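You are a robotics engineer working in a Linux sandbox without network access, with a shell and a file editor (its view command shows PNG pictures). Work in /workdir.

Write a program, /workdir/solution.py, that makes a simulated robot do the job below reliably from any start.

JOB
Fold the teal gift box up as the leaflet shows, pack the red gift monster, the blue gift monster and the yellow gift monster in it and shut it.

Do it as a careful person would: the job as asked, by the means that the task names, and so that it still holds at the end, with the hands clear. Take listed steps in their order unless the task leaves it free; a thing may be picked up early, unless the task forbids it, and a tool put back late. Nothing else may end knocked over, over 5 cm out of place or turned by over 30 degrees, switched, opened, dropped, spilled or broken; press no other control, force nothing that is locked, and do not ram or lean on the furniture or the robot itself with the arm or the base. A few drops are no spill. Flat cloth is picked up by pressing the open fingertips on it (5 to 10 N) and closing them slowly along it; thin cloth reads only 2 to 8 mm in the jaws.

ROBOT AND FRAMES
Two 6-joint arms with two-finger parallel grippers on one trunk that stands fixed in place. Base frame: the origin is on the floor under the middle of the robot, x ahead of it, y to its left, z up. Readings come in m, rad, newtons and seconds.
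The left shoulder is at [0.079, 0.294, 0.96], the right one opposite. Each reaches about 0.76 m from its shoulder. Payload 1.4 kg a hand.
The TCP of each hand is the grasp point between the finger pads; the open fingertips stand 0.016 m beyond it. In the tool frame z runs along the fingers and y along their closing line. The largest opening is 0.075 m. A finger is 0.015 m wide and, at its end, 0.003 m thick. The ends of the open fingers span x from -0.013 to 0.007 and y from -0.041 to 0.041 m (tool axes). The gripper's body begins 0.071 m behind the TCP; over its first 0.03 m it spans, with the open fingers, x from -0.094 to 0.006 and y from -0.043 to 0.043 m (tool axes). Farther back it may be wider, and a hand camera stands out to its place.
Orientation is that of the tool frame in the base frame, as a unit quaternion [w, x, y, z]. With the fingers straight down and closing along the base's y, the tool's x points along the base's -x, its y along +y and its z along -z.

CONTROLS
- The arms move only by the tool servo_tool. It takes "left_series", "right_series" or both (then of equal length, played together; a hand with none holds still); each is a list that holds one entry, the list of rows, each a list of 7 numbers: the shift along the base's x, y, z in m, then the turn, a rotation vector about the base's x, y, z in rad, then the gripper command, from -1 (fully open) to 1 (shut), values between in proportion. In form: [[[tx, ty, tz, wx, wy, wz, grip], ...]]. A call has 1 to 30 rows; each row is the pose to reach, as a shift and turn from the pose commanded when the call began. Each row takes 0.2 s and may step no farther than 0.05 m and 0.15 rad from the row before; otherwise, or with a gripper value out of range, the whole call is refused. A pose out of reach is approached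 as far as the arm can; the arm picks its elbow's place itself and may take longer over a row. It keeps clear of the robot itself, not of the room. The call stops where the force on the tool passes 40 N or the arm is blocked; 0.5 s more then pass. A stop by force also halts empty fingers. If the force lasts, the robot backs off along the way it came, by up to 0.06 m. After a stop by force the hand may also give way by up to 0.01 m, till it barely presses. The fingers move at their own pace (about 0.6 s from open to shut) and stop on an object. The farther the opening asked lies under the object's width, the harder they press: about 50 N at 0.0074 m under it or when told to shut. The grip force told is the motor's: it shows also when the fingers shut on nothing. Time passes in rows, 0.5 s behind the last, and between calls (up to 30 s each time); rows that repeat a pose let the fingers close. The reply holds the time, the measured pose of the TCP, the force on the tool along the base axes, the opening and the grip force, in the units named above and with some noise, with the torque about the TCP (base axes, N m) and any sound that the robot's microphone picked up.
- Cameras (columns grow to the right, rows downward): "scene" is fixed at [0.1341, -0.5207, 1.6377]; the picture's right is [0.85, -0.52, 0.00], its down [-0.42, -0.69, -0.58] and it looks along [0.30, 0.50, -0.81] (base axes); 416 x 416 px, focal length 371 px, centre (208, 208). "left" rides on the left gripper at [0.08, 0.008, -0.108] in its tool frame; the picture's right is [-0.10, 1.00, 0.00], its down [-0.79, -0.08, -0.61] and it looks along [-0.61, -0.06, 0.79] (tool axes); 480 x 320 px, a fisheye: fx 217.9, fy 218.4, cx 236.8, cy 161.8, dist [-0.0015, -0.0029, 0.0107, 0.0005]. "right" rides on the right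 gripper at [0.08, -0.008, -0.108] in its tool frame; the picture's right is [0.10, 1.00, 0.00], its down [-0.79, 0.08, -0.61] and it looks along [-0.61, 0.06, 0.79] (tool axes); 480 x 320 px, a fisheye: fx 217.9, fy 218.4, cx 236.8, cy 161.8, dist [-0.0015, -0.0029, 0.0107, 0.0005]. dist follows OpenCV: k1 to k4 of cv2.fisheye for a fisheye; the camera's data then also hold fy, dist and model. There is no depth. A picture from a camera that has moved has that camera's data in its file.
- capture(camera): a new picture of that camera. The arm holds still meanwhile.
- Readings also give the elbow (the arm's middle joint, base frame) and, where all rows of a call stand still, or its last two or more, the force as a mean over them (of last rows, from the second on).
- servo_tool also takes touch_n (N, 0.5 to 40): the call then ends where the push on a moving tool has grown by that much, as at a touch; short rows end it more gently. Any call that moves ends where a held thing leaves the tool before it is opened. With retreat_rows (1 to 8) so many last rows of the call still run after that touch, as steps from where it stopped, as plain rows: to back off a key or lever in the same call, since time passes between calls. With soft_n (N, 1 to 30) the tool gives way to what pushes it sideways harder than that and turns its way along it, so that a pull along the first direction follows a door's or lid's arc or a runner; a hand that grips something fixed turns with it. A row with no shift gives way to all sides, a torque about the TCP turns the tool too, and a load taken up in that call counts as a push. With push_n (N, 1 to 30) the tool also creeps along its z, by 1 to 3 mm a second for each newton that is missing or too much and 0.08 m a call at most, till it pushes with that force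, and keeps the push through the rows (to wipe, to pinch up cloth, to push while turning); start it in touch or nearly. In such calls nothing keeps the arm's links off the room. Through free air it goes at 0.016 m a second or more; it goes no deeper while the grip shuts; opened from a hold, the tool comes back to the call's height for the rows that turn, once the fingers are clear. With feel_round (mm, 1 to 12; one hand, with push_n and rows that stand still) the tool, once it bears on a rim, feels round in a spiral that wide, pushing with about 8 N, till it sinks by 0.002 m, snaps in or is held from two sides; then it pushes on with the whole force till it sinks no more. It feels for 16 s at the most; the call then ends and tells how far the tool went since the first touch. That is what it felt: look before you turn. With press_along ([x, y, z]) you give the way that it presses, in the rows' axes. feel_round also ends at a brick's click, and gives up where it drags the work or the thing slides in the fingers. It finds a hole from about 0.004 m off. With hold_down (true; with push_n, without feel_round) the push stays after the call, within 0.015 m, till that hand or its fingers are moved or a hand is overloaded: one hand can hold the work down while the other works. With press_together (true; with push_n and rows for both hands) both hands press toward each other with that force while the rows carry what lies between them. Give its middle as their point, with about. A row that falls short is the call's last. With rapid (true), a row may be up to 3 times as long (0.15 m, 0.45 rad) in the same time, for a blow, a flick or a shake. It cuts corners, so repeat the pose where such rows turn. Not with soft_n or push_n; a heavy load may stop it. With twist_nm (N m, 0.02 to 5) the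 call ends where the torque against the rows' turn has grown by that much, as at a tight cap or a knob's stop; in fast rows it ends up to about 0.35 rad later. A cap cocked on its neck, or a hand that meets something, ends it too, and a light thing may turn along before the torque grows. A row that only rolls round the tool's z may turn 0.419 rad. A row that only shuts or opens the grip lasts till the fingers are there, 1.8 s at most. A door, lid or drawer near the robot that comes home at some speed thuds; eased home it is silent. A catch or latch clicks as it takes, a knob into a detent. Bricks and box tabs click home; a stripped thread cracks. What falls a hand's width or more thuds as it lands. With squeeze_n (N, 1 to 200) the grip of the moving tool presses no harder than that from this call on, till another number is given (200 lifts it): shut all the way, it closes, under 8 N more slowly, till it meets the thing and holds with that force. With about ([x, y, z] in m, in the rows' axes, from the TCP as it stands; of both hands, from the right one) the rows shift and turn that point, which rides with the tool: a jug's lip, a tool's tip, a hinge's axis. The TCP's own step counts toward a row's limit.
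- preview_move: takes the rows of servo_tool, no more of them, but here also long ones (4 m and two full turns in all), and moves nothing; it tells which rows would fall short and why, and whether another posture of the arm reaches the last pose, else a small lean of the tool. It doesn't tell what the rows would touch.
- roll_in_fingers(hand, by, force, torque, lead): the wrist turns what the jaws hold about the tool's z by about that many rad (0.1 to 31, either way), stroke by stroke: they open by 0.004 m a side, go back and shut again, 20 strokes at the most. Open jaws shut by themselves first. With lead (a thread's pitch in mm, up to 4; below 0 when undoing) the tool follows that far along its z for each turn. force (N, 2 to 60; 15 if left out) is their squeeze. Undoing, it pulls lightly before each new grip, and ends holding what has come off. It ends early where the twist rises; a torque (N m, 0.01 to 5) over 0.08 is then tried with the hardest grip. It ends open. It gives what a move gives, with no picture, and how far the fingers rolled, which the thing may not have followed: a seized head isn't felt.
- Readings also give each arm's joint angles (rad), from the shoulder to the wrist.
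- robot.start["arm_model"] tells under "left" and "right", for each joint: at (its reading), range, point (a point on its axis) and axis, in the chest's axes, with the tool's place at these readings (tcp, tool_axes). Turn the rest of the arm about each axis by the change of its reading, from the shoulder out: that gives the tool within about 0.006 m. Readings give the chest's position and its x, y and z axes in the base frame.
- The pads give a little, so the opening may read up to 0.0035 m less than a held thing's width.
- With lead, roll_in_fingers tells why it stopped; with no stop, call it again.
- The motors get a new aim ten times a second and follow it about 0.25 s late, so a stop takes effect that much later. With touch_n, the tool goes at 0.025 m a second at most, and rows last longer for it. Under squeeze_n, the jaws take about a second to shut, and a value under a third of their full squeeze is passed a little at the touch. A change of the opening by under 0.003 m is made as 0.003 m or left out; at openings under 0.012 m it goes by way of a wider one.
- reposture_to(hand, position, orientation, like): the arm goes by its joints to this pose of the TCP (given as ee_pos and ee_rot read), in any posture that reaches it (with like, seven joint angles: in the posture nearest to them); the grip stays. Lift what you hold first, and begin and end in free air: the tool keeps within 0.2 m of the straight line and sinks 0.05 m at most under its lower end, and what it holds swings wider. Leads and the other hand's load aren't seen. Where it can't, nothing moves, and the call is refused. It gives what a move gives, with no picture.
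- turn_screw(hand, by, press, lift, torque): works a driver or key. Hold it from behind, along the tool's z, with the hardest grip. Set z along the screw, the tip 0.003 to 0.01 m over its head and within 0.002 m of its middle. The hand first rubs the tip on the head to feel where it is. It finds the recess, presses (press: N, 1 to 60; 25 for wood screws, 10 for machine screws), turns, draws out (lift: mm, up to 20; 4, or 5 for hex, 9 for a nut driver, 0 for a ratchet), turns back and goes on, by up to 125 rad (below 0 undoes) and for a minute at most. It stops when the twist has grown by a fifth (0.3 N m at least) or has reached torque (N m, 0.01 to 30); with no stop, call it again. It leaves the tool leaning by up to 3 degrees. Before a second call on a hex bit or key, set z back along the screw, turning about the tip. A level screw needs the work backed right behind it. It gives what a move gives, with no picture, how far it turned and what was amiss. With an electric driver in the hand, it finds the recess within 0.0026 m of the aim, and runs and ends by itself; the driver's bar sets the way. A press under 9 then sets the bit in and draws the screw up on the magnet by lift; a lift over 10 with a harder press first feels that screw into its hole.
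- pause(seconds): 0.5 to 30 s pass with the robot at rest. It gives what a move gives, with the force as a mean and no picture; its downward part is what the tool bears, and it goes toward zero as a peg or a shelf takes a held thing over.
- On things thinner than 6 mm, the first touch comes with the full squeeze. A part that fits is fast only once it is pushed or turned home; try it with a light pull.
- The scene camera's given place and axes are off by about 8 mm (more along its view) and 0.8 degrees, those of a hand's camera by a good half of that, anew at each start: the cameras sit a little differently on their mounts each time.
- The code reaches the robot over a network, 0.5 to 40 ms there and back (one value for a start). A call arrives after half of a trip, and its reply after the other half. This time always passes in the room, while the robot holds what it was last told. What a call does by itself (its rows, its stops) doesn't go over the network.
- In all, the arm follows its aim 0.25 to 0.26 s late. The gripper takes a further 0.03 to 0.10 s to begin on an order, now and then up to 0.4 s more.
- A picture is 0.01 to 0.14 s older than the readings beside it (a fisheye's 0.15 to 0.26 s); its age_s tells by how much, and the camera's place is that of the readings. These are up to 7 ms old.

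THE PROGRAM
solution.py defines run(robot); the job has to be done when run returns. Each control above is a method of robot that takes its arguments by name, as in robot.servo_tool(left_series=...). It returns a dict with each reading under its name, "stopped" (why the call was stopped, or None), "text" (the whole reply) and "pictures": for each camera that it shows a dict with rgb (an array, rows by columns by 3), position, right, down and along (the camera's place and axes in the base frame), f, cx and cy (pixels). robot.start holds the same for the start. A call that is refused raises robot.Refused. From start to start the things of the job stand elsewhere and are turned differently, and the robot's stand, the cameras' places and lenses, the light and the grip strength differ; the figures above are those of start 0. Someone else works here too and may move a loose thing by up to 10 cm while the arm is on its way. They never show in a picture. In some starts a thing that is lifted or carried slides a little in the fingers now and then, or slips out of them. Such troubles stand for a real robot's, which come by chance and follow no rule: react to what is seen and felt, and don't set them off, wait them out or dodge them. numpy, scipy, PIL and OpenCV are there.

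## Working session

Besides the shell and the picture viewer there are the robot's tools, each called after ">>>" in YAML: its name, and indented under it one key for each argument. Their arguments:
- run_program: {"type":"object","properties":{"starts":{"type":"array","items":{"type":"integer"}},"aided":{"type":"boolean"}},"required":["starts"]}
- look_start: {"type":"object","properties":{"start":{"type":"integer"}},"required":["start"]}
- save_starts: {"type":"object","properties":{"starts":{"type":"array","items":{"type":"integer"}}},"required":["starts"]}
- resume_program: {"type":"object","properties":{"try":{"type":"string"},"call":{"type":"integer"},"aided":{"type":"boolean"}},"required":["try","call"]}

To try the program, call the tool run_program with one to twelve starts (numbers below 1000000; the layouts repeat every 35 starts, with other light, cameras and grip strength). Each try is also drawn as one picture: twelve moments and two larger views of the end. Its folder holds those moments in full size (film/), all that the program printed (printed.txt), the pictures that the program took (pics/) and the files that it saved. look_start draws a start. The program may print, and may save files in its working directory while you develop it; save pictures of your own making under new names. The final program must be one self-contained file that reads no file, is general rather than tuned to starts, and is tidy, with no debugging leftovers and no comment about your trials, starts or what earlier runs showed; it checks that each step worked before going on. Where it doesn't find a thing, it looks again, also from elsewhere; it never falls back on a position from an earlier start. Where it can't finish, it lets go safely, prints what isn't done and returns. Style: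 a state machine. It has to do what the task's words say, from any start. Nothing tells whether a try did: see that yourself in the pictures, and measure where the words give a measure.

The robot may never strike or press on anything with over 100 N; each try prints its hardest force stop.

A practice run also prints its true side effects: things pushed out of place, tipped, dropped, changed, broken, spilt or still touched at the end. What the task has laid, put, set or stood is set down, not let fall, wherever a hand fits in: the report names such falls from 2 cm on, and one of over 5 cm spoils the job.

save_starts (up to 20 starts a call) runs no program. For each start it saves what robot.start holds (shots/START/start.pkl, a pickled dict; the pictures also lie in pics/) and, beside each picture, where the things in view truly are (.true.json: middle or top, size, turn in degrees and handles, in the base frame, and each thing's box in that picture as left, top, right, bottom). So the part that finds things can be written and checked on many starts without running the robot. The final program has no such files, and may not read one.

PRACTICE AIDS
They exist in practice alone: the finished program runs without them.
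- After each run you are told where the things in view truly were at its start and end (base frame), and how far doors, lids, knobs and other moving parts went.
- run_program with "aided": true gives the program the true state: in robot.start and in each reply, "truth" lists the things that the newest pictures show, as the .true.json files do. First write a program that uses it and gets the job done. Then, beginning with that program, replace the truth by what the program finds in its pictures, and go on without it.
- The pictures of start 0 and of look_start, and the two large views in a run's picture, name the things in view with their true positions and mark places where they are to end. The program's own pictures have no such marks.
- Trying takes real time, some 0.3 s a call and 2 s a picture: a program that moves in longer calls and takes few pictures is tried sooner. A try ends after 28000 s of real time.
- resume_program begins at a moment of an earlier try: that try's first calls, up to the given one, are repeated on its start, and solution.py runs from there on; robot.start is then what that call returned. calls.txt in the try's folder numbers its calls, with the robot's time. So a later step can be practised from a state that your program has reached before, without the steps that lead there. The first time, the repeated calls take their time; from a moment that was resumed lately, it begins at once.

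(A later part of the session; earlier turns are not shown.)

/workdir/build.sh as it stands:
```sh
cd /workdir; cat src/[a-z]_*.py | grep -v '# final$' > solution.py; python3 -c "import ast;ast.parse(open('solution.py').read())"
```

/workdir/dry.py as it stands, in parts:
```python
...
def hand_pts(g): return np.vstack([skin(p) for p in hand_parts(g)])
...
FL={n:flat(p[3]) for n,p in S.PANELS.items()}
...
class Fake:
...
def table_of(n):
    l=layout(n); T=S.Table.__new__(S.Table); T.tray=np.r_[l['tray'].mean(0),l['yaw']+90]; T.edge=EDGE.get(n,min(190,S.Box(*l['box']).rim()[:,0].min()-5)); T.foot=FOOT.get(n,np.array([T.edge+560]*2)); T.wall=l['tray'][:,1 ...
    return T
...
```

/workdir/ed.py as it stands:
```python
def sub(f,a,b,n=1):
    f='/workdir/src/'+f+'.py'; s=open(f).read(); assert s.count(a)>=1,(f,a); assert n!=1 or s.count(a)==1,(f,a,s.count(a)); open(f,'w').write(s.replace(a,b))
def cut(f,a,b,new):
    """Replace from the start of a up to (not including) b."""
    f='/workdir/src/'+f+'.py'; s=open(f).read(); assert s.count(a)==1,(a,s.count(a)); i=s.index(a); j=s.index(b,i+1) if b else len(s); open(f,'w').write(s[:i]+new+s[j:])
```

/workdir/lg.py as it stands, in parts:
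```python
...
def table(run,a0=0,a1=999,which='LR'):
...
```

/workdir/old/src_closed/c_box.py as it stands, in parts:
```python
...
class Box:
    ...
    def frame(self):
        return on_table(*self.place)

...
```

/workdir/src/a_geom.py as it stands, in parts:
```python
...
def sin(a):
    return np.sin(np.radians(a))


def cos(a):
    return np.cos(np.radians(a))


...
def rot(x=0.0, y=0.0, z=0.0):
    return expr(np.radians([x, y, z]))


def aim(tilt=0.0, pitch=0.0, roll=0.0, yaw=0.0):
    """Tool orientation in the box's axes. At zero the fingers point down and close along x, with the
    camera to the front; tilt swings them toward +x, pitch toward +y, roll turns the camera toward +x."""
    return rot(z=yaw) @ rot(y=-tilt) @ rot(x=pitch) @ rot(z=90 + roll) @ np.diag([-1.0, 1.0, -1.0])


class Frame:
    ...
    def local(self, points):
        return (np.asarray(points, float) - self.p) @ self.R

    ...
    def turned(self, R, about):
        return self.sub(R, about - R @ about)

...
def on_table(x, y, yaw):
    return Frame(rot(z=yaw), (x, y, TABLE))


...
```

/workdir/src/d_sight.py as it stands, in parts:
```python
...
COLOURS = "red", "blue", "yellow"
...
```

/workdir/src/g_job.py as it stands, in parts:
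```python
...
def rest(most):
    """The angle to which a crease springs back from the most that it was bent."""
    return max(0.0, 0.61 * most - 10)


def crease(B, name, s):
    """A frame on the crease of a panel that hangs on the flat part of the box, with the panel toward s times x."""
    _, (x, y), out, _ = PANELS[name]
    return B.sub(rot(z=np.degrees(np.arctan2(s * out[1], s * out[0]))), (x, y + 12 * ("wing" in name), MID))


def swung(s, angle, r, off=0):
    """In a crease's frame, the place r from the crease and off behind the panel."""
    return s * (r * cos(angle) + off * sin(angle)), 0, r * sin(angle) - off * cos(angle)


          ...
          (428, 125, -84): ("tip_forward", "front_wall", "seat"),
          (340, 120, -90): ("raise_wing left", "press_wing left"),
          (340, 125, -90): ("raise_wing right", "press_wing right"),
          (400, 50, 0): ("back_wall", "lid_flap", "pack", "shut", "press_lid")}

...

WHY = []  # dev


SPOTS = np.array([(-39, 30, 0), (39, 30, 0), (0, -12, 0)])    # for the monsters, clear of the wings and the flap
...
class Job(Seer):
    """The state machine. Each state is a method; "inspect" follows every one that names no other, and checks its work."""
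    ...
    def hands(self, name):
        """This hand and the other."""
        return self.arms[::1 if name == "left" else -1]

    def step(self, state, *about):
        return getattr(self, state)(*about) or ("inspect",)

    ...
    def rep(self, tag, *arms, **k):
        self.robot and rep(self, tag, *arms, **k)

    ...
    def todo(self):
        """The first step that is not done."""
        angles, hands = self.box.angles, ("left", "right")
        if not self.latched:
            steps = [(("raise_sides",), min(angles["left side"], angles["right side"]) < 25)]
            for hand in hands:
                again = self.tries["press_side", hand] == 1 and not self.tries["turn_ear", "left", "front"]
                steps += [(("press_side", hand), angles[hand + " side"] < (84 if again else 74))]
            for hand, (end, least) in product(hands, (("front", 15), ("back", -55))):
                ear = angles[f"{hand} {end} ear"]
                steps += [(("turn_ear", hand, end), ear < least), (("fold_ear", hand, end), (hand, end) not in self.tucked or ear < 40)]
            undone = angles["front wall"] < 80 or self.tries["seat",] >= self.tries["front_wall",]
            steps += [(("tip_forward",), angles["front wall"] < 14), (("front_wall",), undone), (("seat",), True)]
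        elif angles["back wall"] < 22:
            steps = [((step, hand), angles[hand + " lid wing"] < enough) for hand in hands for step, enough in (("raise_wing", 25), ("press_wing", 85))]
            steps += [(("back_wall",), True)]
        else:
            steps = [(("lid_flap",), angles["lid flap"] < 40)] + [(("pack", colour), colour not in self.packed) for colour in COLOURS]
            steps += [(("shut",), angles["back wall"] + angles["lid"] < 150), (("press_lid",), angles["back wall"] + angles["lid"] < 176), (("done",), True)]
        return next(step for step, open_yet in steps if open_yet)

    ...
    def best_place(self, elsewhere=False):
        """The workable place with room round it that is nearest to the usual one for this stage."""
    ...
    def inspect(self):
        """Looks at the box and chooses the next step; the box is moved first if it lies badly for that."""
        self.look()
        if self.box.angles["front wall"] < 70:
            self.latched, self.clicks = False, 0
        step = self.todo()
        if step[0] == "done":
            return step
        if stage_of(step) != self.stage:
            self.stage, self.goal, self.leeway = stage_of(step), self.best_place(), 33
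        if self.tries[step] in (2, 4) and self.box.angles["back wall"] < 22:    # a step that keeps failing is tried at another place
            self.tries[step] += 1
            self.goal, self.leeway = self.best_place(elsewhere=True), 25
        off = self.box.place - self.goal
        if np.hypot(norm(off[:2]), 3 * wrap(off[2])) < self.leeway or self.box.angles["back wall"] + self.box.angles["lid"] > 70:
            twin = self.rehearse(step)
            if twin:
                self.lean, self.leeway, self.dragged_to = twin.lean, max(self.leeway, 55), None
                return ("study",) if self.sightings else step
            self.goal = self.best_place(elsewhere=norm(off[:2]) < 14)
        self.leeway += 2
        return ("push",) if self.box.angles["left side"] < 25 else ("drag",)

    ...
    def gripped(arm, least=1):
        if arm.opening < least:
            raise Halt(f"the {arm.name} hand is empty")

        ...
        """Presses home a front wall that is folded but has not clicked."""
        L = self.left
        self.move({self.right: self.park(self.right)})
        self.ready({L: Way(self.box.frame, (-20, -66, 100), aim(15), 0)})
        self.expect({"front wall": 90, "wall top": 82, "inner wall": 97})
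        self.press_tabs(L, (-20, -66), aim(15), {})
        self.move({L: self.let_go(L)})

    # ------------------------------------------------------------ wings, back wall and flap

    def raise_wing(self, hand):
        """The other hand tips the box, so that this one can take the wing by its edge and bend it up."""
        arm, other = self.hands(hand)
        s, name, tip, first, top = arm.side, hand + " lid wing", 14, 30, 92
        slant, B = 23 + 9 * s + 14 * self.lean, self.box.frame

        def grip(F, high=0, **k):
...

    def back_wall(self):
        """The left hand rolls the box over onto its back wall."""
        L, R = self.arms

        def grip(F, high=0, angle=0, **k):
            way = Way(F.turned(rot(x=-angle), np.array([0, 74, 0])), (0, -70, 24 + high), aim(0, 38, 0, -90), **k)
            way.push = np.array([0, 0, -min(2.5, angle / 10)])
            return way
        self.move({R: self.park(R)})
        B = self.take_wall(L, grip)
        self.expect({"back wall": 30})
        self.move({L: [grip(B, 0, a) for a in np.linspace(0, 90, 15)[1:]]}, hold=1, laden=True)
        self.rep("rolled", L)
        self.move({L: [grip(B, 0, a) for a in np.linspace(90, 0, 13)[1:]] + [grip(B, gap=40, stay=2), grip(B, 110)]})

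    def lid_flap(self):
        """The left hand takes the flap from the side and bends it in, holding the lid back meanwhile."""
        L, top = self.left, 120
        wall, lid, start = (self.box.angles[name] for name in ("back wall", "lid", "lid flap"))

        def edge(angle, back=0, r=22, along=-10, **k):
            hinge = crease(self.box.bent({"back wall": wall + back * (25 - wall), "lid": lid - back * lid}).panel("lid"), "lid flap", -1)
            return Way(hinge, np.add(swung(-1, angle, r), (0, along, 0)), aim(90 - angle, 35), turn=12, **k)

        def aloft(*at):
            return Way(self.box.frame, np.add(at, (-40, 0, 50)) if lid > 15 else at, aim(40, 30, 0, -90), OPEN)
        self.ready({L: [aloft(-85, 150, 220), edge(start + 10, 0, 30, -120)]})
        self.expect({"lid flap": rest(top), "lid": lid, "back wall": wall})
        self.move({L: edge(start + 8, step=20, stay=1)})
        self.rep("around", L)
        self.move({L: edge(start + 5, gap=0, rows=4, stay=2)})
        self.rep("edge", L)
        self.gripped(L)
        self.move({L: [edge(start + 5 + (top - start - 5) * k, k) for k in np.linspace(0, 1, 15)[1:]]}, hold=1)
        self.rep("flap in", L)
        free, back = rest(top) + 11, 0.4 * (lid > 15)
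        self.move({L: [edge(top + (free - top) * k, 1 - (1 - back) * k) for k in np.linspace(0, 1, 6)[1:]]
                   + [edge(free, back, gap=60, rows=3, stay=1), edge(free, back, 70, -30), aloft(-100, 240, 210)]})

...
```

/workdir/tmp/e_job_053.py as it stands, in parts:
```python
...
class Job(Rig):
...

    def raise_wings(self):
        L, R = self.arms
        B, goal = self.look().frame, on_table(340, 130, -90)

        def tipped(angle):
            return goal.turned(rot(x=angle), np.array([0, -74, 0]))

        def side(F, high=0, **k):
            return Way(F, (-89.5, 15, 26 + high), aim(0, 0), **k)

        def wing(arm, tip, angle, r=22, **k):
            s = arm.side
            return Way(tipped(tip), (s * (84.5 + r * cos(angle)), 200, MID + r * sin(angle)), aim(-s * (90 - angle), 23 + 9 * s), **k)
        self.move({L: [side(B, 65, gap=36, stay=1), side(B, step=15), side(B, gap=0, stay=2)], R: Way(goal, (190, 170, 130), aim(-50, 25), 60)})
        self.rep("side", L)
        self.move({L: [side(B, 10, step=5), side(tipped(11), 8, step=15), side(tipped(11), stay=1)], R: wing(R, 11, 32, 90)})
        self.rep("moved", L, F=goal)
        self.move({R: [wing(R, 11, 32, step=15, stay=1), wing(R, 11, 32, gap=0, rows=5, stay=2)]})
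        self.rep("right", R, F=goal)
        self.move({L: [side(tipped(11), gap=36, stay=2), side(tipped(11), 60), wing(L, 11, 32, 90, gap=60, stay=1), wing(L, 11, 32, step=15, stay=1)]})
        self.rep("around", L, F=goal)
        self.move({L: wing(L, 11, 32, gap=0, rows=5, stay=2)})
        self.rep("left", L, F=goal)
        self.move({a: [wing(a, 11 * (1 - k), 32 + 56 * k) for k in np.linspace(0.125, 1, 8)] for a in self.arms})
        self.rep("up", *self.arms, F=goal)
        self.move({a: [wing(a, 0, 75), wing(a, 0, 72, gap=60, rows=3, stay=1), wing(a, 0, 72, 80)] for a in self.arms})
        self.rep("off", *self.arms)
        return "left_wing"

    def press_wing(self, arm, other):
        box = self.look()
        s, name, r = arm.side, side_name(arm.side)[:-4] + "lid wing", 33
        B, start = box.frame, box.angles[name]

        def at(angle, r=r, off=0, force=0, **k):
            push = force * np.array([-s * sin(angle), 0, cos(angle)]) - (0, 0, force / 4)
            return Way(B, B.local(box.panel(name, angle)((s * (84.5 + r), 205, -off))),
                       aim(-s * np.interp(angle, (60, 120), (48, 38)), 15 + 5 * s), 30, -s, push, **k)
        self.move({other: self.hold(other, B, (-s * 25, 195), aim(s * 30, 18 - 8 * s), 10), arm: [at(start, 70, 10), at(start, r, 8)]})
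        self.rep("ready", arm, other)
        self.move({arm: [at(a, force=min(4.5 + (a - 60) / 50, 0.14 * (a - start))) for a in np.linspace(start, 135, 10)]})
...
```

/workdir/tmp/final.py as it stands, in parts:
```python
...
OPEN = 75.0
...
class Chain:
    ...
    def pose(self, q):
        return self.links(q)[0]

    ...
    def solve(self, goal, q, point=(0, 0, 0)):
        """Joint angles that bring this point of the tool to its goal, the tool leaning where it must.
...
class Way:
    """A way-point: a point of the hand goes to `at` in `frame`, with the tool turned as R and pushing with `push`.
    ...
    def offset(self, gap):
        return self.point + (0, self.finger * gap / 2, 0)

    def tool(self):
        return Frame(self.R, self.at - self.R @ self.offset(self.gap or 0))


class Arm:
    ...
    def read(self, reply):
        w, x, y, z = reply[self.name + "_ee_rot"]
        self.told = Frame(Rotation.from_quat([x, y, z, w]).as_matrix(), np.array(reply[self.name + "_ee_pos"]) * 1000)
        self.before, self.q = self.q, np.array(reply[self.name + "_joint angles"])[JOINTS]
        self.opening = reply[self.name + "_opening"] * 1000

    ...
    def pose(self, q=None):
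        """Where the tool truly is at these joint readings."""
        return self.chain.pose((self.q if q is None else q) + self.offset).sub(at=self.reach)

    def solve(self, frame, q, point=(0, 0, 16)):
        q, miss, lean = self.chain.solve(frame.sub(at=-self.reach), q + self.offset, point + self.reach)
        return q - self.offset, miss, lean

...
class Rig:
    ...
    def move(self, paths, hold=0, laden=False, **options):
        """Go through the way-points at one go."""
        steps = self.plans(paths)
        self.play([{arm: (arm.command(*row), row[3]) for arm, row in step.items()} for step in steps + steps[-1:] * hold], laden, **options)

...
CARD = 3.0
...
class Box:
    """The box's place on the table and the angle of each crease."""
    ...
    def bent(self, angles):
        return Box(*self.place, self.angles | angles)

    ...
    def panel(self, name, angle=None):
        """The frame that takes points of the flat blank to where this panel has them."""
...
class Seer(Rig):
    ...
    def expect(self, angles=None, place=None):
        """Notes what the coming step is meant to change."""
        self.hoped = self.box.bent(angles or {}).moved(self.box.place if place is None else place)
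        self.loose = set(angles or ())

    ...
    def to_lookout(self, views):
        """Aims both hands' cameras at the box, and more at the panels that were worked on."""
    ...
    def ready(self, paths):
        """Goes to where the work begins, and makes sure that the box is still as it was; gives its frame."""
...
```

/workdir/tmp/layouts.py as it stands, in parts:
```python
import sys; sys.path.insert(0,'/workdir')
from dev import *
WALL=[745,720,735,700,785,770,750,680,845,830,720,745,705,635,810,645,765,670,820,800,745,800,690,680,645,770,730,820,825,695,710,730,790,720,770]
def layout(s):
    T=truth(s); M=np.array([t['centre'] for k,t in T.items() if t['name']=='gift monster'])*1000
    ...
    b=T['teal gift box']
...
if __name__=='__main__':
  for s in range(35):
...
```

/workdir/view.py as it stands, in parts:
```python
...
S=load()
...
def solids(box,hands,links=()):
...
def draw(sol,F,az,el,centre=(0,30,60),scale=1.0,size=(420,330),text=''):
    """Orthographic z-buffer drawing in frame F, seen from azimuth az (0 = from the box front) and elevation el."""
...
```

```bash
cd /workdir; cat ed.py; cat view.py | head -70; cat > /tmp/e1.py <<'E'
import sys; sys.path.insert(0,'/workdir')
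from ed import *
sub('g_job','''          (340, 120, -90): ("raise_wing left", "press_wing left"),
          (340, 125, -90): ("raise_wing right", "press_wing right"),
          (400, 50, 0): ("back_wall", "lid_flap", "pack", "shut", "press_lid")}''','''          (400, 60, 0): ("back_wall",),
          (340, 120, -90): ("raise_wings", "press_wing left"),
          (340, 125, -90): ("press_wing right",),
          (400, 50, 0): ("lid_flap", "pack", "shut", "press_lid")}''')
cut('g_job','''        elif angles["back wall"] < 22:''','''            steps += [(("shut",)''','''        elif angles["lid flap"] < 40:
            wing = min(angles[hand + " lid wing"] for hand in hands)
            steps = [(("back_wall",), angles["back wall"] < 22 and not 25 < wing < 85), (("raise_wings",), wing < 25)]
            steps += [(("press_wing", hand), angles[hand + " lid wing"] < 85) for hand in hands] + [(("lid_flap",), True)]
        else:
            steps = [(("pack", colour), colour not in self.packed) for colour in COLOURS]
''')
sub('g_job','''in (2, 4) and self.box.angles["back wall"] < 22:''','''in (2, 4) and self.box.angles["lid flap"] < 40:''')
s=open('/workdir/src/g_job.py').read()
a=s.index('    # ------------------------------------------------------------ wings, back wall and flap'); b=s.index('    def back_wall(self):'); c=s.index('    def lid_flap(self):')
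new='''    def raise_wings(self):
        """Both hands take the wings by their edges and bend them up."""
        L, R = self.arms
        first, top, free, slant = 30, 92, 55, {L: 12 * self.lean, R: 15 + 12 * self.lean}
        names = {arm: arm.name + " lid wing" for arm in self.arms}
        start = {arm: self.box.angles[names[arm]] for arm in self.arms}

        def edge(arm, angle, back=0, **k):
            s, angle = arm.side, max(angle, start[arm])
            F = crease(self.box.panel("lid"), names[arm], s)
            return Way(F, swung(s, angle, 22), aim(-s * (90 - max(angle, first)), slant[arm]), point=(0, 0, 16 + back), **k)
        self.ready({arm: [edge(arm, 55, 120, gap=OPEN), edge(arm, 0, 60)] for arm in self.arms})
        self.expect({names[arm]: max(start[arm], rest(top)) for arm in self.arms} | {"back wall": self.box.angles["back wall"]})
        self.move({arm: [edge(arm, 0, step=15, stay=1), edge(arm, first, gap=0, rows=5, stay=2)] for arm in self.arms})
        self.rep("edge", L, R)
        for arm in self.arms:
            self.gripped(arm)
        self.move({arm: [edge(arm, a, turn=12) for a in np.linspace(first, top, 8)[1:]] for arm in self.arms}, hold=1)
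        self.rep("up", L, R)
        self.move({arm: [edge(arm, a, turn=12) for a in np.linspace(top, free, 5)[1:]] + [edge(arm, free, gap=44, rows=2, stay=1), edge(arm, free, 70)] for arm in self.arms})

    def press_wing(self, hand):
        """The other hand rocks the lid down onto the table, and this one presses the wing flat, so that it springs back square."""
        arm, other = self.hands(hand)
        s, name, r = arm.side, hand + " lid wing", 33
        start, wall = self.box.angles[name], self.box.angles["back wall"]
        holder = aim(s * (26 - 4 * s + 12 * self.lean * (s < 0)), 12 - 4 * s + 16 * self.lean, -s * ROLL)

        def rock(wall, high=0, force=0, **k):
            B, lid = self.box.frame, self.box.bent({"back wall": wall}).panel("lid")
            return Way(B, B.local(lid((-s * 25 + 40 * self.lean * (s < 0), 195, CARD + high))), holder, 0, push=(0, 0, -force), **k)

        def at(angle, r=r, off=0, force=0, high=0, **k):
            push = force * np.array([-s * sin(angle), 0, cos(angle)]) - (0, 0, force / 4)
            R = aim(-s * np.interp(angle, (60, 120), (48, 38)), 15 + 5 * s + 15 * self.lean)
            return Way(crease(self.box.frame, name, s), np.add(swung(s, angle, r, off), (0, 0, high)), R, 30, -s, push, **k)
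        self.ready({other: rock(wall, 65), arm: at(start, 80, 10, high=70)})
        self.expect({name: 94, "back wall": wall})
        arc = [rock(a, step=12) for a in np.linspace(wall, 0, 7)]
        self.move({other: [rock(wall, 15, step=25)] + arc + [rock(0, force=8, rows=3)]})
        self.rep("rocked", other)
        self.move({arm: [at(start, 80, 10), at(start, r + 5, 6, step=15)]})
        self.rep("ready", arm)
        self.move({arm: [at(a, force=min(4.5 + (a - 60) / 50, 0.14 * (a - start))) for a in np.linspace(start, 135, 10)]})
        self.rep("135", arm)
        self.move({arm: [at(150, force=6.5), at(165, force=7.5), at(174, force=10, rows=3)]}, hold=1)
        self.rep("top", arm)
        self.move({arm: [at(a, force=max(0, a - 100) / 14) for a in np.linspace(165, 90, 7)] + [at(80, 90, 10), at(80, 90, 30, high=50)]})
        self.move({other: [rock(0, rows=2)] + arc[::-1] + [rock(wall, 75)]})

'''
s=s[:a]+'    # ------------------------------------------------------------ back wall, wings and flap\n\n'+s[b:c]+new+s[c:]
s=s.replace('WHY = []  # dev\n','WHY = []  # dev\nROLL = 40\n')
open('/workdir/src/g_job.py','w').write(s)
E
python3 /tmp/e1.py && sh build.sh && grep -n "def todo" -A28 src/g_job.py | tail -14
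```

```text
def sub(f,a,b,n=1):
    f='/workdir/src/'+f+'.py'; s=open(f).read(); assert s.count(a)>=1,(f,a); assert n!=1 or s.count(a)==1,(f,a,s.count(a)); open(f,'w').write(s.replace(a,b))
def cut(f,a,b,new):
    """Replace from the start of a up to (not including) b."""
    f='/workdir/src/'+f+'.py'; s=open(f).read(); assert s.count(a)==1,(a,s.count(a)); i=s.index(a); j=s.index(b,i+1) if b else len(s); open(f,'w').write(s[:i]+new+s[j:])
"""Kinematic dry run and drawing."""
import sys,pickle,importlib.util,os,numpy as np,cv2
from scipy.spatial import ConvexHull
def load(path='/workdir/solution.py'):
    sp=importlib.util.spec_from_file_location('sol',path); m=importlib.util.module_from_spec(sp); sp.loader.exec_module(m); return m
S=load()
def boxpts(x,y,z): return np.array([(a,b,c) for a in x for b in y for c in z],float)
def hand_parts(gap):
    P=[]
    for s in (1,-1):
        g=gap/2
        P.append(np.array([(x,s*(g+y),16) for x in (-6,7) for y in (0,2.5)]+[(x,s*(g+y),-20) for x in (-42,7) for y in (0,11)],float))
        P.append(np.array([(x,s*(g+y),-20) for x in (-42,7) for y in (0,11)]+[(7,s*(g+y),-62) for y in (0,22)]+[(-94,s*(g+y),-60) for y in (0,10)]+[(x,s*(g+y),-71) for x in (-94,7) for y in (0,14)],float))
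    P.append(boxpts((-94,6),(-45,45),(-71,-90))); P.append(boxpts((-75,-13),(-31,31),(-90,-190)))
    P.append(boxpts((70,96),(-18,18),(-102,-128))); P.append(boxpts((-10,75),(-6,6),(-117,-129)))
    return P
def solids(box,hands,links=()):
    out=[]
    if box is not None:
        for n,(par,piv,o,poly) in S.PANELS.items():
            F=box.panel(n); p=np.array(poly,float)
            out.append((F(np.r_[np.c_[p,0*p[:,0]],np.c_[p,0*p[:,0]+3]]),(40,170,170),n))
    for (F,gap),col in zip(hands,((200,90,90),(90,90,210))):
        for p in hand_parts(gap): out.append((F(p),col,'hand'))
    for pts in links:
        for a,b in zip(pts,pts[1:]):
            c=boxpts((-22,22),(-22,22),(-22,22)); out.append((np.r_[a+c,b+c],(210,210,210),'link'))
    return out
def draw(sol,F,az,el,centre=(0,30,60),scale=1.0,size=(420,330),text=''):
    """Orthographic z-buffer drawing in frame F, seen from azimuth az (0 = from the box front) and elevation el."""
    V=S.rot(z=az)@S.rot(x=-el); right,fwd,up=V.T
    W,H=size; im=np.full((H,W,3),250,np.uint8); zb=np.full((H,W),1e9); ids=np.zeros((H,W),int); k=0
    sol=[(F(boxpts((-400,400),(-400,400),(-10,-0.2))),(235,215,180),'t')]+sol
    for pts,col,_ in sol:
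        p=F.local(pts)-centre; q=np.c_[W/2+scale*p@right,H/2-scale*p@up,p@fwd*scale]
        h=ConvexHull(q)
        for tri,eq in zip(h.simplices,h.equations):
            if eq[2]>-1e-3: continue
            m=np.zeros((H,W),np.uint8); cv2.fillConvexPoly(m,np.round(q[tri,:2]*16).astype(np.int32),1,shift=4)
            yy,xx=np.nonzero(m); z=np.clip(-(eq[0]*xx+eq[1]*yy+eq[3])/eq[2],q[tri,2].min(),q[tri,2].max()); ok=z<zb[yy,xx]; yy,xx=yy[ok],xx[ok]
            zb[yy,xx]=z[ok]; im[yy,xx]=np.array(col)*(0.72+0.28*(eq[:3]@[-0.4,-0.6,-0.7])); ids[yy,xx]=k
        k+=1
    e=(ids!=np.roll(ids,1,0))|(ids!=np.roll(ids,1,1)); im[e]=im[e]*0.55
    cv2.putText(im,text,(3,13),0,0.42,(0,0,0),1); return im
def sheet(ims,n,path='/workdir/tmp/a.png'):
    while len(ims)%n: ims.append(ims[0]*0+255)
    cv2.imwrite(path,np.vstack([np.hstack(ims[i:i+n]) for i in range(0,len(ims),n)])[...,::-1])
def start(s): return pickle.load(open(f'/workdir/shots/{s%35}/start.pkl','rb'))
def logbox(l):
    t=l['truth']['']; return S.Box(t['centre'][0]*1000,t['centre'][1]*1000,t['yaw'],{n:l['truth'][n]['now'] for n in S.CREASES if n in l['truth']})
def show(run,calls,views=((0,15),(90,10),(0,89)),per=1,**kw):
    log=pickle.load(open(f'/workdir/runs/{run}/log.pkl','rb')); st=start(13); arms=[S.Arm(n,st) for n in ('left','right')]; ims=[]
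    for l in log:
        if l['n'] not in calls: continue
        for a in arms: a.read(l['r']); a.offset=l['arms'][a.name]['offset']; a.reach=l['arms'][a.name]['reach']
        b=logbox(l); sol=solids(b,[(a.pose(),a.opening) for a in arms])
        ims+=[draw(sol,b.frame,*v,text=f"{l['n']} {l['tag']}",**kw) for v in views]
    sheet(ims,len(views)*per)
116-            steps = [(("back_wall",), angles["back wall"] < 22 and not 25 < wing < 85), (("raise_wings",), wing < 25)]
117-            steps += [(("press_wing", hand), angles[hand + " lid wing"] < 85) for hand in hands] + [(("lid_flap",), True)]
118-        else:
119-            steps = [(("pack", colour), colour not in self.packed) for colour in COLOURS]
120-            steps += [(("shut",), angles["back wall"] + angles["lid"] < 150), (("press_lid",), angles["back wall"] + angles["lid"] < 176), (("done",), True)]
121-        return next(step for step, open_yet in steps if open_yet)
122-
123-    def rehearse(self, step):
124-        """A twin that has been through this step, with the hands as upright as their reach allows; or None."""
125-        if self.table.overhang(self.box, "front wall" if step[0] == "tip_forward" else "base") > 45 * ("wing" in step[0]) + 8 * bool(self.robot):
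126-            return None
127-        for lean in 0, 0.5, 1:
128-            twin = self.twin()
129-            twin.lean = lean
```

```bash
cd /workdir/tmp; cat > t.py <<'E'
import sys,time; sys.path.insert(0,'/workdir')
from dry import *
from collections import Counter
E9={f'{h} {e} ear':92 for h in ('left','right') for e in ('front','back')}|{'left side':88,'right side':88}
F9=E9|{'front wall':90,'wall top':82,'inner wall':97}; B9=F9|{'back wall':29}; R9=B9|{'left lid wing':94,'right lid wing':44}; W9=B9|{'left lid wing':94,'right lid wing':94}
def mk(n,ang,lat,place=(400,150,-85)):
    j=S.Job(Fake(n)); j.robot=None; j.table=j.left.table=j.right.table=table_of(n); j.latched=lat; j.tucked=frozenset((h,e) for h in ("left","right") for e in ("front","back") if ang); j.box=j.hoped=S.Box(*place,ang); j.to_lookout(j.LOOKOUTS[0]); return j
if __name__=='__main__':
  for n in map(int,sys.argv[1:]):
    out=[]
    for ang,lat in ((F9,True),(B9,True),(R9,True),(W9,True)):
        j=mk(n,ang,lat); t=time.time(); S.WHY.clear()
        try: p=j.best_place().round().astype(int).tolist()
        except S.Halt: p=Counter((s,w[:30]) for s,w in S.WHY).most_common(3)
        out.append(f'{p} {time.time()-t:.0f}s')
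    print(n,j.table.edge.__round__(),*out,flush=True)
E
cat > cw.py <<'E'
from t import *
def rocked(box,a):
    b=box.bent({}); b.frames={'base':box.frame.turned(S.rot(x=-a),np.array([0,74,0]))}; return b
def go(n,ang,step,lean,place=(340,120,-90),draw_=()):
    j=mk(n,ang,True,place); j.lean=lean; rows=[]; old=j.plans; tags=[]
    def plans(paths):
        st=old(paths)
        for s in st: rows.append([(a.pose(s[a][0]),s[a][3]) if a in s else (a.pose(a.goal),a.gap) for a in j.arms])
        return st
    j.plans=plans; j.rep=lambda tag,*a,**k: tags.append((len(rows)-1,tag)); box=j.box
    try: j.step(*step); j.box=j.hoped; j.to_lookout(j.LOOKOUTS[0])
    except S.Halt as e: return print(step,lean,'FAIL',e)
    near={}; ims=[]
    for i,H in enumerate(rows):
        b=box
        if step[0]=='press_wing':
            hold=H[step[1]=='left'][0]((0,0,16))[2]-740-3
            b=rocked(box,max(0,box.angles['back wall']-np.degrees(np.arcsin(np.clip(hold/121,0,1)))))
        P=[F(hand_pts(round(g/15)*15)) for F,g in H]; loc=[hand_pts(round(g/15)*15) for F,g in H]
        def nr(k,d):
            if d<near.get(k,(1e9,))[0]: near[k]=(round(d),i)
        nr('hands',cKDTree(P[0]).query(P[1])[0].min())
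        body=cKDTree(np.vstack([b.panel(k)(p) for k,p in FL.items() if 'lid' not in k])); lid=cKDTree(np.vstack([b.panel(k)(p) for k,p in FL.items() if 'lid' in k]))
        for nm,p,l in zip('LR',P,loc):
            nr(nm+'body',body.query(p)[0].min()); nr(nm+'lid',lid.query(p[l[:,2]<-25])[0].min()); nr(nm+'table',p[l[:,2]<-25,2].min()-740)
        if dict(tags).get(i) in draw_: ims+=[draw(solids(b,H),box.frame,*v,text=f'{i} {dict(tags)[i]}',centre=(0,120,80),scale=0.8,size=(380,270)) for v in ((0,15),(90,5),(0,89))]
    print(step,lean,near,tags)
    return ims
if __name__=='__main__':
    for lean in 0,1:
        go(1,B9,('raise_wings',),lean)
        for roll in 0,25,40:
            S.ROLL=roll
            go(1,B9|{'left lid wing':44,'right lid wing':44},('press_wing','left'),lean); go(1,R9,('press_wing','right'),lean)
E
python3 cw.py 2>&1 | sed "s/np.float64//g; s/'//g" | cut -c1-230
```

```text
(raise_wings,) 0 FAIL the right arm would come too near something at [496. -40. 823.]
(press_wing, left) 0 {hands: (52, 39), Lbody: (36, 39), Llid: (16, 39), Ltable: (28, 39), Rbody: (11, 53), Rlid: (18, 10), Rtable: (29, 16)} [(19, rocked), (24, ready), (34, 135), (39, top)]
(press_wing, right) 0 {hands: (50, 39), Lbody: (36, 16), Llid: (15, 10), Ltable: (35, 16), Rbody: (11, 39), Rlid: (16, 39), Rtable: (26, 39)} [(19, rocked), (24, ready), (34, 135), (39, top)]
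(press_wing, left) 0 {hands: (48, 39), Lbody: (36, 39), Llid: (16, 39), Ltable: (28, 39), Rbody: (7, 53), Rlid: (27, 59), Rtable: (30, 53)} [(19, rocked), (24, ready), (34, 135), (39, top)]
(press_wing, right) 0 {hands: (45, 39), Lbody: (33, 16), Llid: (18, 59), Ltable: (35, 16), Rbody: (11, 39), Rlid: (16, 39), Rtable: (26, 39)} [(19, rocked), (24, ready), (34, 135), (39, top)]
(press_wing, left) 0 {hands: (46, 39), Lbody: (36, 39), Llid: (16, 39), Ltable: (28, 39), Rbody: (20, 53), Rlid: (27, 10), Rtable: (31, 53)} [(19, rocked), (24, ready), (34, 135), (39, top)]
(press_wing, right) 0 {hands: (38, 39), Lbody: (36, 16), Llid: (17, 10), Ltable: (36, 53), Rbody: (11, 39), Rlid: (16, 39), Rtable: (26, 39)} [(19, rocked), (24, ready), (34, 135), (39, top)]
(raise_wings,) 1 FAIL the right arm would come too near something at [479. -45. 816.]
(press_wing, left) 1 {hands: (89, 39), Lbody: (1, 37), Llid: (15, 39), Ltable: (24, 39), Rbody: (2, 54), Rlid: (2, 59), Rtable: (18, 53)} [(19, rocked), (24, ready), (34, 135), (39, top)]
(press_wing, right) 1 {hands: (49, 39), Lbody: (17, 53), Llid: (18, 59), Ltable: (31, 53), Rbody: (0, 39), Rlid: (14, 39), Rtable: (21, 39)} [(19, rocked), (24, ready), (34, 135), (39, top)]
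(press_wing, left) 1 {hands: (90, 39), Lbody: (1, 37), Llid: (15, 39), Ltable: (24, 39), Rbody: (26, 56), Rlid: (2, 53), Rtable: (8, 16)} [(19, rocked), (24, ready), (34, 135), (39, top)]
(press_wing, right) 1 {hands: (45, 39), Lbody: (2, 16), Llid: (20, 54), Ltable: (32, 16), Rbody: (0, 39), Rlid: (14, 39), Rtable: (21, 39)} [(19, rocked), (24, ready), (34, 135), (39, top)]
(press_wing, left) 1 FAIL the right arm would come too near something at [526.  46. 763.]
(press_wing, right) 1 {hands: (40, 40), Lbody: (2, 16), Llid: (20, 53), Ltable: (34, 53), Rbody: (0, 39), Rlid: (14, 39), Rtable: (21, 39)} [(19, rocked), (24, ready), (34, 135), (39, top)]
```

```bash
cd /workdir; python3 - <<'E'
from ed import *
sub('g_job','{L: 12 * self.lean, R: 15 + 12 * self.lean}','{L: -8 + 15 * self.lean, R: -3 + 14 * self.lean}')
sub('g_job','15 + 5 * s + 15 * self.lean)\n','15 + 5 * s + 15 * self.lean, s * (PR[0] + PR[1] * self.lean))\n')
sub('g_job','ROLL = 40\n','ROLL = 40\nPR = 10, 20\n')
E
sh build.sh; cd tmp; cat > cw2.py <<'E'
from cw import *
for lean in 0,0.5,1:
    go(6,B9,('raise_wings',),lean,(340,160,-90))
for lean in 0,1:
  for pr,roll in (0,45),(15,55),(30,-30),(45,-55):
    S.PR=pr,0; S.ROLL=roll; print(pr,roll)
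    go(6,B9|{'left lid wing':44,'right lid wing':44},('press_wing','left'),lean,(340,160,-90)); go(6,R9,('press_wing','right'),lean,(340,160,-90))
E
python3 cw2.py 2>&1 | sed "s/np.float64//g; s/'//g; s/\[.*rocked.*//" | cut -c1-200
grep -h "dragged" ../runs/099_*/out.txt ../runs/100_*/out.txt | grep -E "\] -(8|9|10)[0-9]" | head -0; for d in ../runs/099_* ../runs/100_*; do awk '/LOOK/{l=$0} /^== press_wing/{sub(/.*box /,"",l); sub(/ LS.*/,"",l); sub(/ FW.*/,"",l); printf "%s %s; ",$3,l}' $d/out.txt; echo; done
```

```text
(raise_wings,) 0 FAIL the right hand cannot reach [508.  77. 837.]
(raise_wings,) 0.5 {hands: (72, 27), Lbody: (74, 17), Llid: (27, 16), Ltable: (41, 12), Rbody: (74, 17), Rlid: (27, 17), Rtable: (39, 13)} [(20, edge), (27, up)]
(raise_wings,) 1 {hands: (69, 27), Lbody: (71, 26), Llid: (26, 16), Ltable: (38, 12), Rbody: (61, 28), Rlid: (25, 17), Rtable: (36, 13)} [(20, edge), (27, up)]
0 45
(press_wing, left) 0 {hands: (46, 39), Lbody: (36, 39), Llid: (16, 39), Ltable: (28, 39), Rbody: (19, 53), Rlid: (26, 10), Rtable: (29, 53)} 
(press_wing, right) 0 {hands: (33, 40), Lbody: (40, 16), Llid: (18, 59), Ltable: (36, 16), Rbody: (11, 39), Rlid: (16, 39), Rtable: (26, 39)} 
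15 55
(press_wing, left) 0 {hands: (44, 40), Lbody: (34, 40), Llid: (15, 40), Ltable: (28, 40), Rbody: (29, 54), Rlid: (29, 60), Rtable: (30, 54)} 
(press_wing, right) 0 {hands: (16, 39), Lbody: (50, 17), Llid: (18, 11), Ltable: (37, 54), Rbody: (7, 40), Rlid: (14, 40), Rtable: (26, 40)} 
30 -30
(press_wing, left) 0 {hands: (49, 39), Lbody: (41, 39), Llid: (15, 39), Ltable: (28, 39), Rbody: (48, 53), Rlid: (6, 59), Rtable: (29, 16)} 
(press_wing, right) 0 {hands: (47, 39), Lbody: (62, 53), Llid: (2, 59), Ltable: (34, 53), Rbody: (22, 39), Rlid: (15, 39), Rtable: (27, 39)} 
45 -55
(press_wing, left) 0 {hands: (50, 40), Lbody: (51, 40), Llid: (17, 40), Ltable: (29, 40), Rbody: (39, 54), Rlid: (1, 57), Rtable: (22, 17)} 
(press_wing, right) 0 {hands: (40, 41), Lbody: (54, 17), Llid: (1, 59), Ltable: (29, 17), Rbody: (36, 40), Rlid: (17, 40), Rtable: (28, 40)} 
0 45
(press_wing, left) 1 {hands: (87, 39), Lbody: (1, 37), Llid: (15, 39), Ltable: (24, 39), Rbody: (29, 53), Rlid: (3, 53), Rtable: (2, 53)} 
(press_wing, right) 1 {hands: (33, 37), Lbody: (8, 17), Llid: (20, 17), Ltable: (34, 17), Rbody: (0, 40), Rlid: (14, 40), Rtable: (21, 40)} 
15 55
(press_wing, left) 1 {hands: (85, 40), Lbody: (1, 39), Llid: (14, 40), Ltable: (25, 40), Rbody: (21, 17), Rlid: (5, 54), Rtable: (2, 54)} 
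(press_wing, right) 1 {hands: (14, 42), Lbody: (19, 18), Llid: (22, 18), Ltable: (33, 18), Rbody: (0, 40), Rlid: (13, 41), Rtable: (21, 41)} 
30 -30
(press_wing, left) 1 {hands: (86, 39), Lbody: (13, 38), Llid: (14, 39), Ltable: (26, 39), Rbody: (3, 53), Rlid: (0, 13), Rtable: (19, 16)} 
(press_wing, right) 1 {hands: (45, 39), Lbody: (38, 16), Llid: (1, 57), Ltable: (31, 53), Rbody: (1, 36), Rlid: (14, 39), Rtable: (13, 39)} 
45 -55
(press_wing, left) 1 {hands: (86, 41), Lbody: (29, 41), Llid: (16, 41), Ltable: (24, 41), Rbody: (34, 18), Rlid: (0, 13), Rtable: (-4, 55)} 
(press_wing, right) 1 {hands: (30, 38), Lbody: (29, 55), Llid: (1, 59), Ltable: (29, 55), Rbody: (16, 41), Rlid: (16, 41), Rtable: (8, 41)} 
left [347 121 742] -91 t0; right [333 122 742] -72 t0; 
left [345 122 742] -89 t0; right [346 121 742] -90 t0; 
left [339 136 742] -87 t0; right [340 133 741] -88 t0; 
left [343 109 741] -91 t0; right [344 108 741] -92 t0; 
left [351 122 742] -89 t0; right [351 120 742] -89 t0; 
left [337 128 742] -90 t0; right [339 126 742] -91 t0; 
left [318 173 742] -77 t0; right [296 184 742] -78 t0; 
left [341 143 742] -88 t0; right [322 136 742] -68 t0; right [322 136 742] -68 t0; 
left [333 133 742] -89 t0; right [333 131 742] -90 t0; 
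left [345 137 742] -89 t0; right [342 135 742] -90 t0; 
left [331 123 742] -89 t0; right [333 122 742] -90 t0; 
left [345 123 742] -89 t0; right [345 115 742] -90 t0; 
left [329 125 742] -87 t0; right [327 125 742] -87 t0; 
left [356 122 742] -93 t0; right [358 120 742] -93 t0; 
left [337 172 742] -88 t0; right [363 157 742] -97 t0; 
left [333 130 742] -89 t0; right [338 126 742] -89 t0; 
left [345 119 742] -91 t0; right [345 113 742] -91 t0; 
left [383 146 742] -91 t0; left [383 146 742] -91 t0; right [368 168 742] -92 t0; 
left [347 120 742] -90 t0; right [348 114 742] -90 t0; 
left [342 131 742] -87 t0; right [341 127 742] -87 t0; 
left [337 127 742] -91 t0; right [338 124 742] -91 t0; 
left [336 118 742] -90 t0; right [333 161 742] -82 t0; 
left [337 145 742] -79 t0; right [322 134 742] -70 t0; 
left [339 132 742] -89 t0; right [336 129 742] -90 t0; 
```

```bash
cd /workdir/tmp; cat > cw3.py <<'E'
from cw import *
from itertools import product
j=mk(6,B9,True,(340,125,-90)); b=rocked(S.Box(0,0,0,B9|{'left lid wing':44,'right lid wing':44}),27); B0=b.frame
body=cKDTree(B0.local(np.vstack([b.panel(k)(p) for k,p in FL.items() if 'lid' not in k])))
def far(arm,at,R,y,finger=0,gap=0):
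    """largest box x that is reachable"""
    q=arm.goal; best=0
    for x in range(300,460,10):
        w=S.Way(S.on_table(x,y,-90),at,R,gap,finger); q,miss,lean=arm.solve(w.tool(),q,w.offset(gap))
        if miss>2 or lean>2: break
        best=x
    return best
for arm,y in (j.left,146),(j.right,165):
    s=arm.side; out=[]
    for tilt,pitch,roll in product((38,45,52),(10,18,26,34),(-30,-15,0,15,30,45)):
        R=S.aim(-s*tilt,pitch,s*roll); c=[];t=[]
        for a in (135,174):
            at=np.array(S.swung(s,a,33))+(s*84.5,202,1.5); w=S.Way(S.WORLD,at,R,30,-s); P=w.tool()(hand_pts(30)); c.append(body.query(P)[0].min()); t.append(P[hand_pts(30)[:,2]<-25,2].min())
        out.append((far(arm,at,R,y,-s,30),round(min(c)),round(min(t)),tilt,pitch,roll))
    print(arm.name)
    for f in sorted({o[0] for o in out}): print(f,*[o[1:] for o in sorted([o for o in out if o[0]==f and o[2]>14],key=lambda o:-min(o[1],28)+abs(o[5])/5)[:4]])
E
python3 cw3.py
```

```text
left
380
390 (37, 28, 38, 10, 0) (38, 24, 45, 10, 0) (39, 19, 52, 10, 0) (44, 28, 38, 10, -15)
400 (35, 28, 38, 10, 15) (35, 24, 45, 10, 15) (38, 19, 52, 10, 15)
410 (41, 28, 38, 10, 30) (45, 24, 45, 10, 30) (49, 19, 52, 10, 30)
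420 (51, 29, 38, 10, 45) (51, 24, 45, 10, 45)
430 (26, 27, 38, 18, -15) (49, 25, 38, 18, -30) (43, 18, 45, 18, -30) (22, 23, 45, 18, -15)
440 (30, 23, 45, 18, 30) (25, 27, 38, 18, 30) (20, 18, 52, 18, 15) (15, 22, 45, 18, 15)
450 (40, 25, 38, 26, -30) (30, 22, 38, 34, -30) (33, 19, 45, 26, -30) (35, 18, 52, 18, 30)
right
320 (37, 28, 38, 10, 0) (44, 28, 38, 10, -15) (35, 28, 38, 10, 15) (41, 28, 38, 10, 30)
330 (62, 23, 38, 10, -30) (51, 29, 38, 10, 45)
340 (38, 24, 45, 10, 0) (41, 23, 45, 10, -15) (35, 24, 45, 10, 15) (57, 16, 45, 10, -30)
350 (39, 19, 52, 10, 0) (41, 17, 52, 10, -15) (38, 19, 52, 10, 15) (51, 24, 45, 10, 45)
360 (26, 27, 38, 18, -15) (49, 25, 38, 18, -30) (49, 19, 52, 10, 30) (25, 27, 38, 18, 30)
370 (30, 23, 45, 18, 30) (22, 23, 45, 18, -15) (17, 22, 45, 18, 0) (15, 22, 45, 18, 15)
380 (43, 18, 45, 18, -30) (43, 20, 45, 18, 45) (19, 18, 52, 18, 0) (21, 18, 52, 18, -15)
390 (40, 25, 38, 26, -30) (35, 18, 52, 18, 30) (28, 23, 38, 26, 45) (17, 24, 38, 26, -15)
400 (17, 19, 45, 26, 30) (9, 21, 45, 26, -15) (1, 20, 45, 26, 0) (2, 20, 45, 26, 15)
410 (33, 19, 45, 26, -30) (11, 21, 38, 34, -15) (7, 16, 52, 26, 15) (2, 21, 38, 34, 0)
420 (30, 22, 38, 34, -30) (1, 18, 45, 34, 0) (1, 18, 45, 34, 15)
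430 (24, 19, 45, 34, -30) (2, 18, 45, 34, -15) (2, 15, 52, 34, -15)
440
```

```bash
cd /workdir/tmp; cat > cw4.py <<'E'
exec(open('cw3.py').read().split("for arm,y in")[0])
for arm,y in (j.left,165),(j.right,146):
    h=arm.side; s=-h; out=[]
    b=S.Box(0,0,0,{'left lid wing':96,'right lid wing':46}); k=arm.name+' lid wing'; wing=cKDTree(b.frame.local(b.panel(k)(FL[k])))
    PP=[]
    for lean in 0,1:
        at=np.array(S.swung(s,174,33))+(s*84.5-s*8,202,1.5); PP.append(S.Way(S.WORLD,at,S.aim(-s*38,15+5*s+15*lean,-s*(15+15*lean)),30,-s).tool()(hand_pts(30)))
    other=cKDTree(np.vstack(PP))
    for x,yy,tilt,pitch,roll in product((15,30,45,60),(180,195),(15,22,30,38),(8,16,24,32),(-30,-15,0,20,40)):
        R=S.aim(-h*tilt,pitch,h*roll); at=np.array([h*x,yy,3]); P=S.Way(S.WORLD,at,R,0).tool()(hand_pts(0))
        c=[round(v) for v in (body.query(P)[0].min(),wing.query(P)[0].min(),other.query(P)[0].min(),P[hand_pts(0)[:,2]<-25,2].min())]
        if min(c)>11: out.append((far(arm,at,R,y),c,x,yy,tilt,pitch,roll))
    print(arm.name)
    for f in sorted({o[0] for o in out})[-9:]: print(f,*[o[1:] for o in sorted([o for o in out if o[0]==f],key=lambda o:-min(o[1]))[:3]])
E
python3 cw4.py
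```

```text
left
380 ([52, 31, 32, 38], 15, 195, 15, 8, 0) ([41, 34, 26, 39], 15, 195, 15, 8, 20) ([45, 22, 46, 38], 30, 195, 15, 8, 0)
390 ([62, 27, 29, 38], 15, 195, 15, 8, -15) ([33, 26, 29, 35], 15, 195, 22, 8, 20) ([41, 24, 34, 35], 15, 195, 22, 8, 0)
400 ([47, 33, 32, 38], 15, 180, 15, 8, 0) ([27, 27, 29, 35], 15, 180, 22, 8, 20) ([48, 26, 27, 38], 15, 180, 15, 8, -15)
410 ([27, 27, 24, 36], 15, 180, 22, 8, 40) ([36, 22, 23, 39], 30, 180, 15, 8, 40) ([23, 18, 29, 32], 15, 180, 30, 8, 40)
420 ([41, 30, 32, 36], 15, 195, 15, 16, 0) ([31, 24, 34, 33], 15, 195, 22, 16, 0) ([22, 33, 26, 37], 15, 195, 15, 16, 20)
430 ([39, 34, 34, 36], 15, 180, 15, 16, 0) ([23, 22, 26, 38], 30, 195, 15, 16, 40) ([19, 17, 36, 29], 15, 195, 30, 16, 0)
440 ([28, 28, 37, 33], 15, 180, 22, 16, 0) ([25, 23, 48, 36], 30, 180, 15, 16, 0) ([46, 28, 22, 36], 15, 180, 15, 16, -15)
450 ([36, 36, 36, 33], 15, 180, 15, 24, 0) ([30, 31, 32, 33], 15, 195, 15, 24, 0) ([26, 30, 28, 29], 15, 180, 15, 32, -15)
right
350 ([38, 43, 53, 33], 30, 180, 15, 24, -15) ([34, 31, 63, 33], 45, 195, 15, 24, -15) ([34, 38, 36, 30], 15, 195, 22, 24, -15)
360 ([31, 31, 67, 33], 45, 180, 15, 24, -15) ([35, 39, 41, 30], 15, 180, 22, 24, -15) ([30, 36, 37, 33], 30, 180, 15, 24, -30)
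370 ([34, 36, 55, 30], 30, 180, 22, 24, -15) ([28, 41, 49, 29], 30, 195, 15, 32, -15) ([39, 28, 38, 31], 30, 195, 22, 24, -30)
380 ([30, 36, 37, 29], 30, 195, 15, 32, -30) ([28, 37, 36, 27], 15, 195, 22, 32, -15) ([27, 31, 63, 29], 45, 195, 15, 32, -15)
390 ([27, 31, 68, 29], 45, 180, 15, 32, -15) ([26, 29, 30, 27], 15, 195, 22, 32, -30) ([26, 32, 50, 27], 30, 195, 22, 32, -15)
400 ([25, 29, 43, 27], 30, 195, 22, 32, -30) ([24, 23, 38, 24], 15, 195, 30, 32, -15) ([22, 38, 55, 27], 30, 180, 22, 32, -15)
410 ([22, 22, 50, 24], 30, 195, 30, 32, -15) ([29, 19, 55, 27], 45, 195, 22, 32, -30) ([23, 18, 49, 24], 30, 195, 30, 32, -30)
420 ([20, 28, 56, 24], 30, 180, 30, 32, -15) ([18, 19, 61, 27], 45, 180, 22, 32, -30) ([26, 15, 67, 29], 60, 180, 15, 32, -30)
430 ([17, 15, 44, 20], 15, 180, 38, 32, -15)
```

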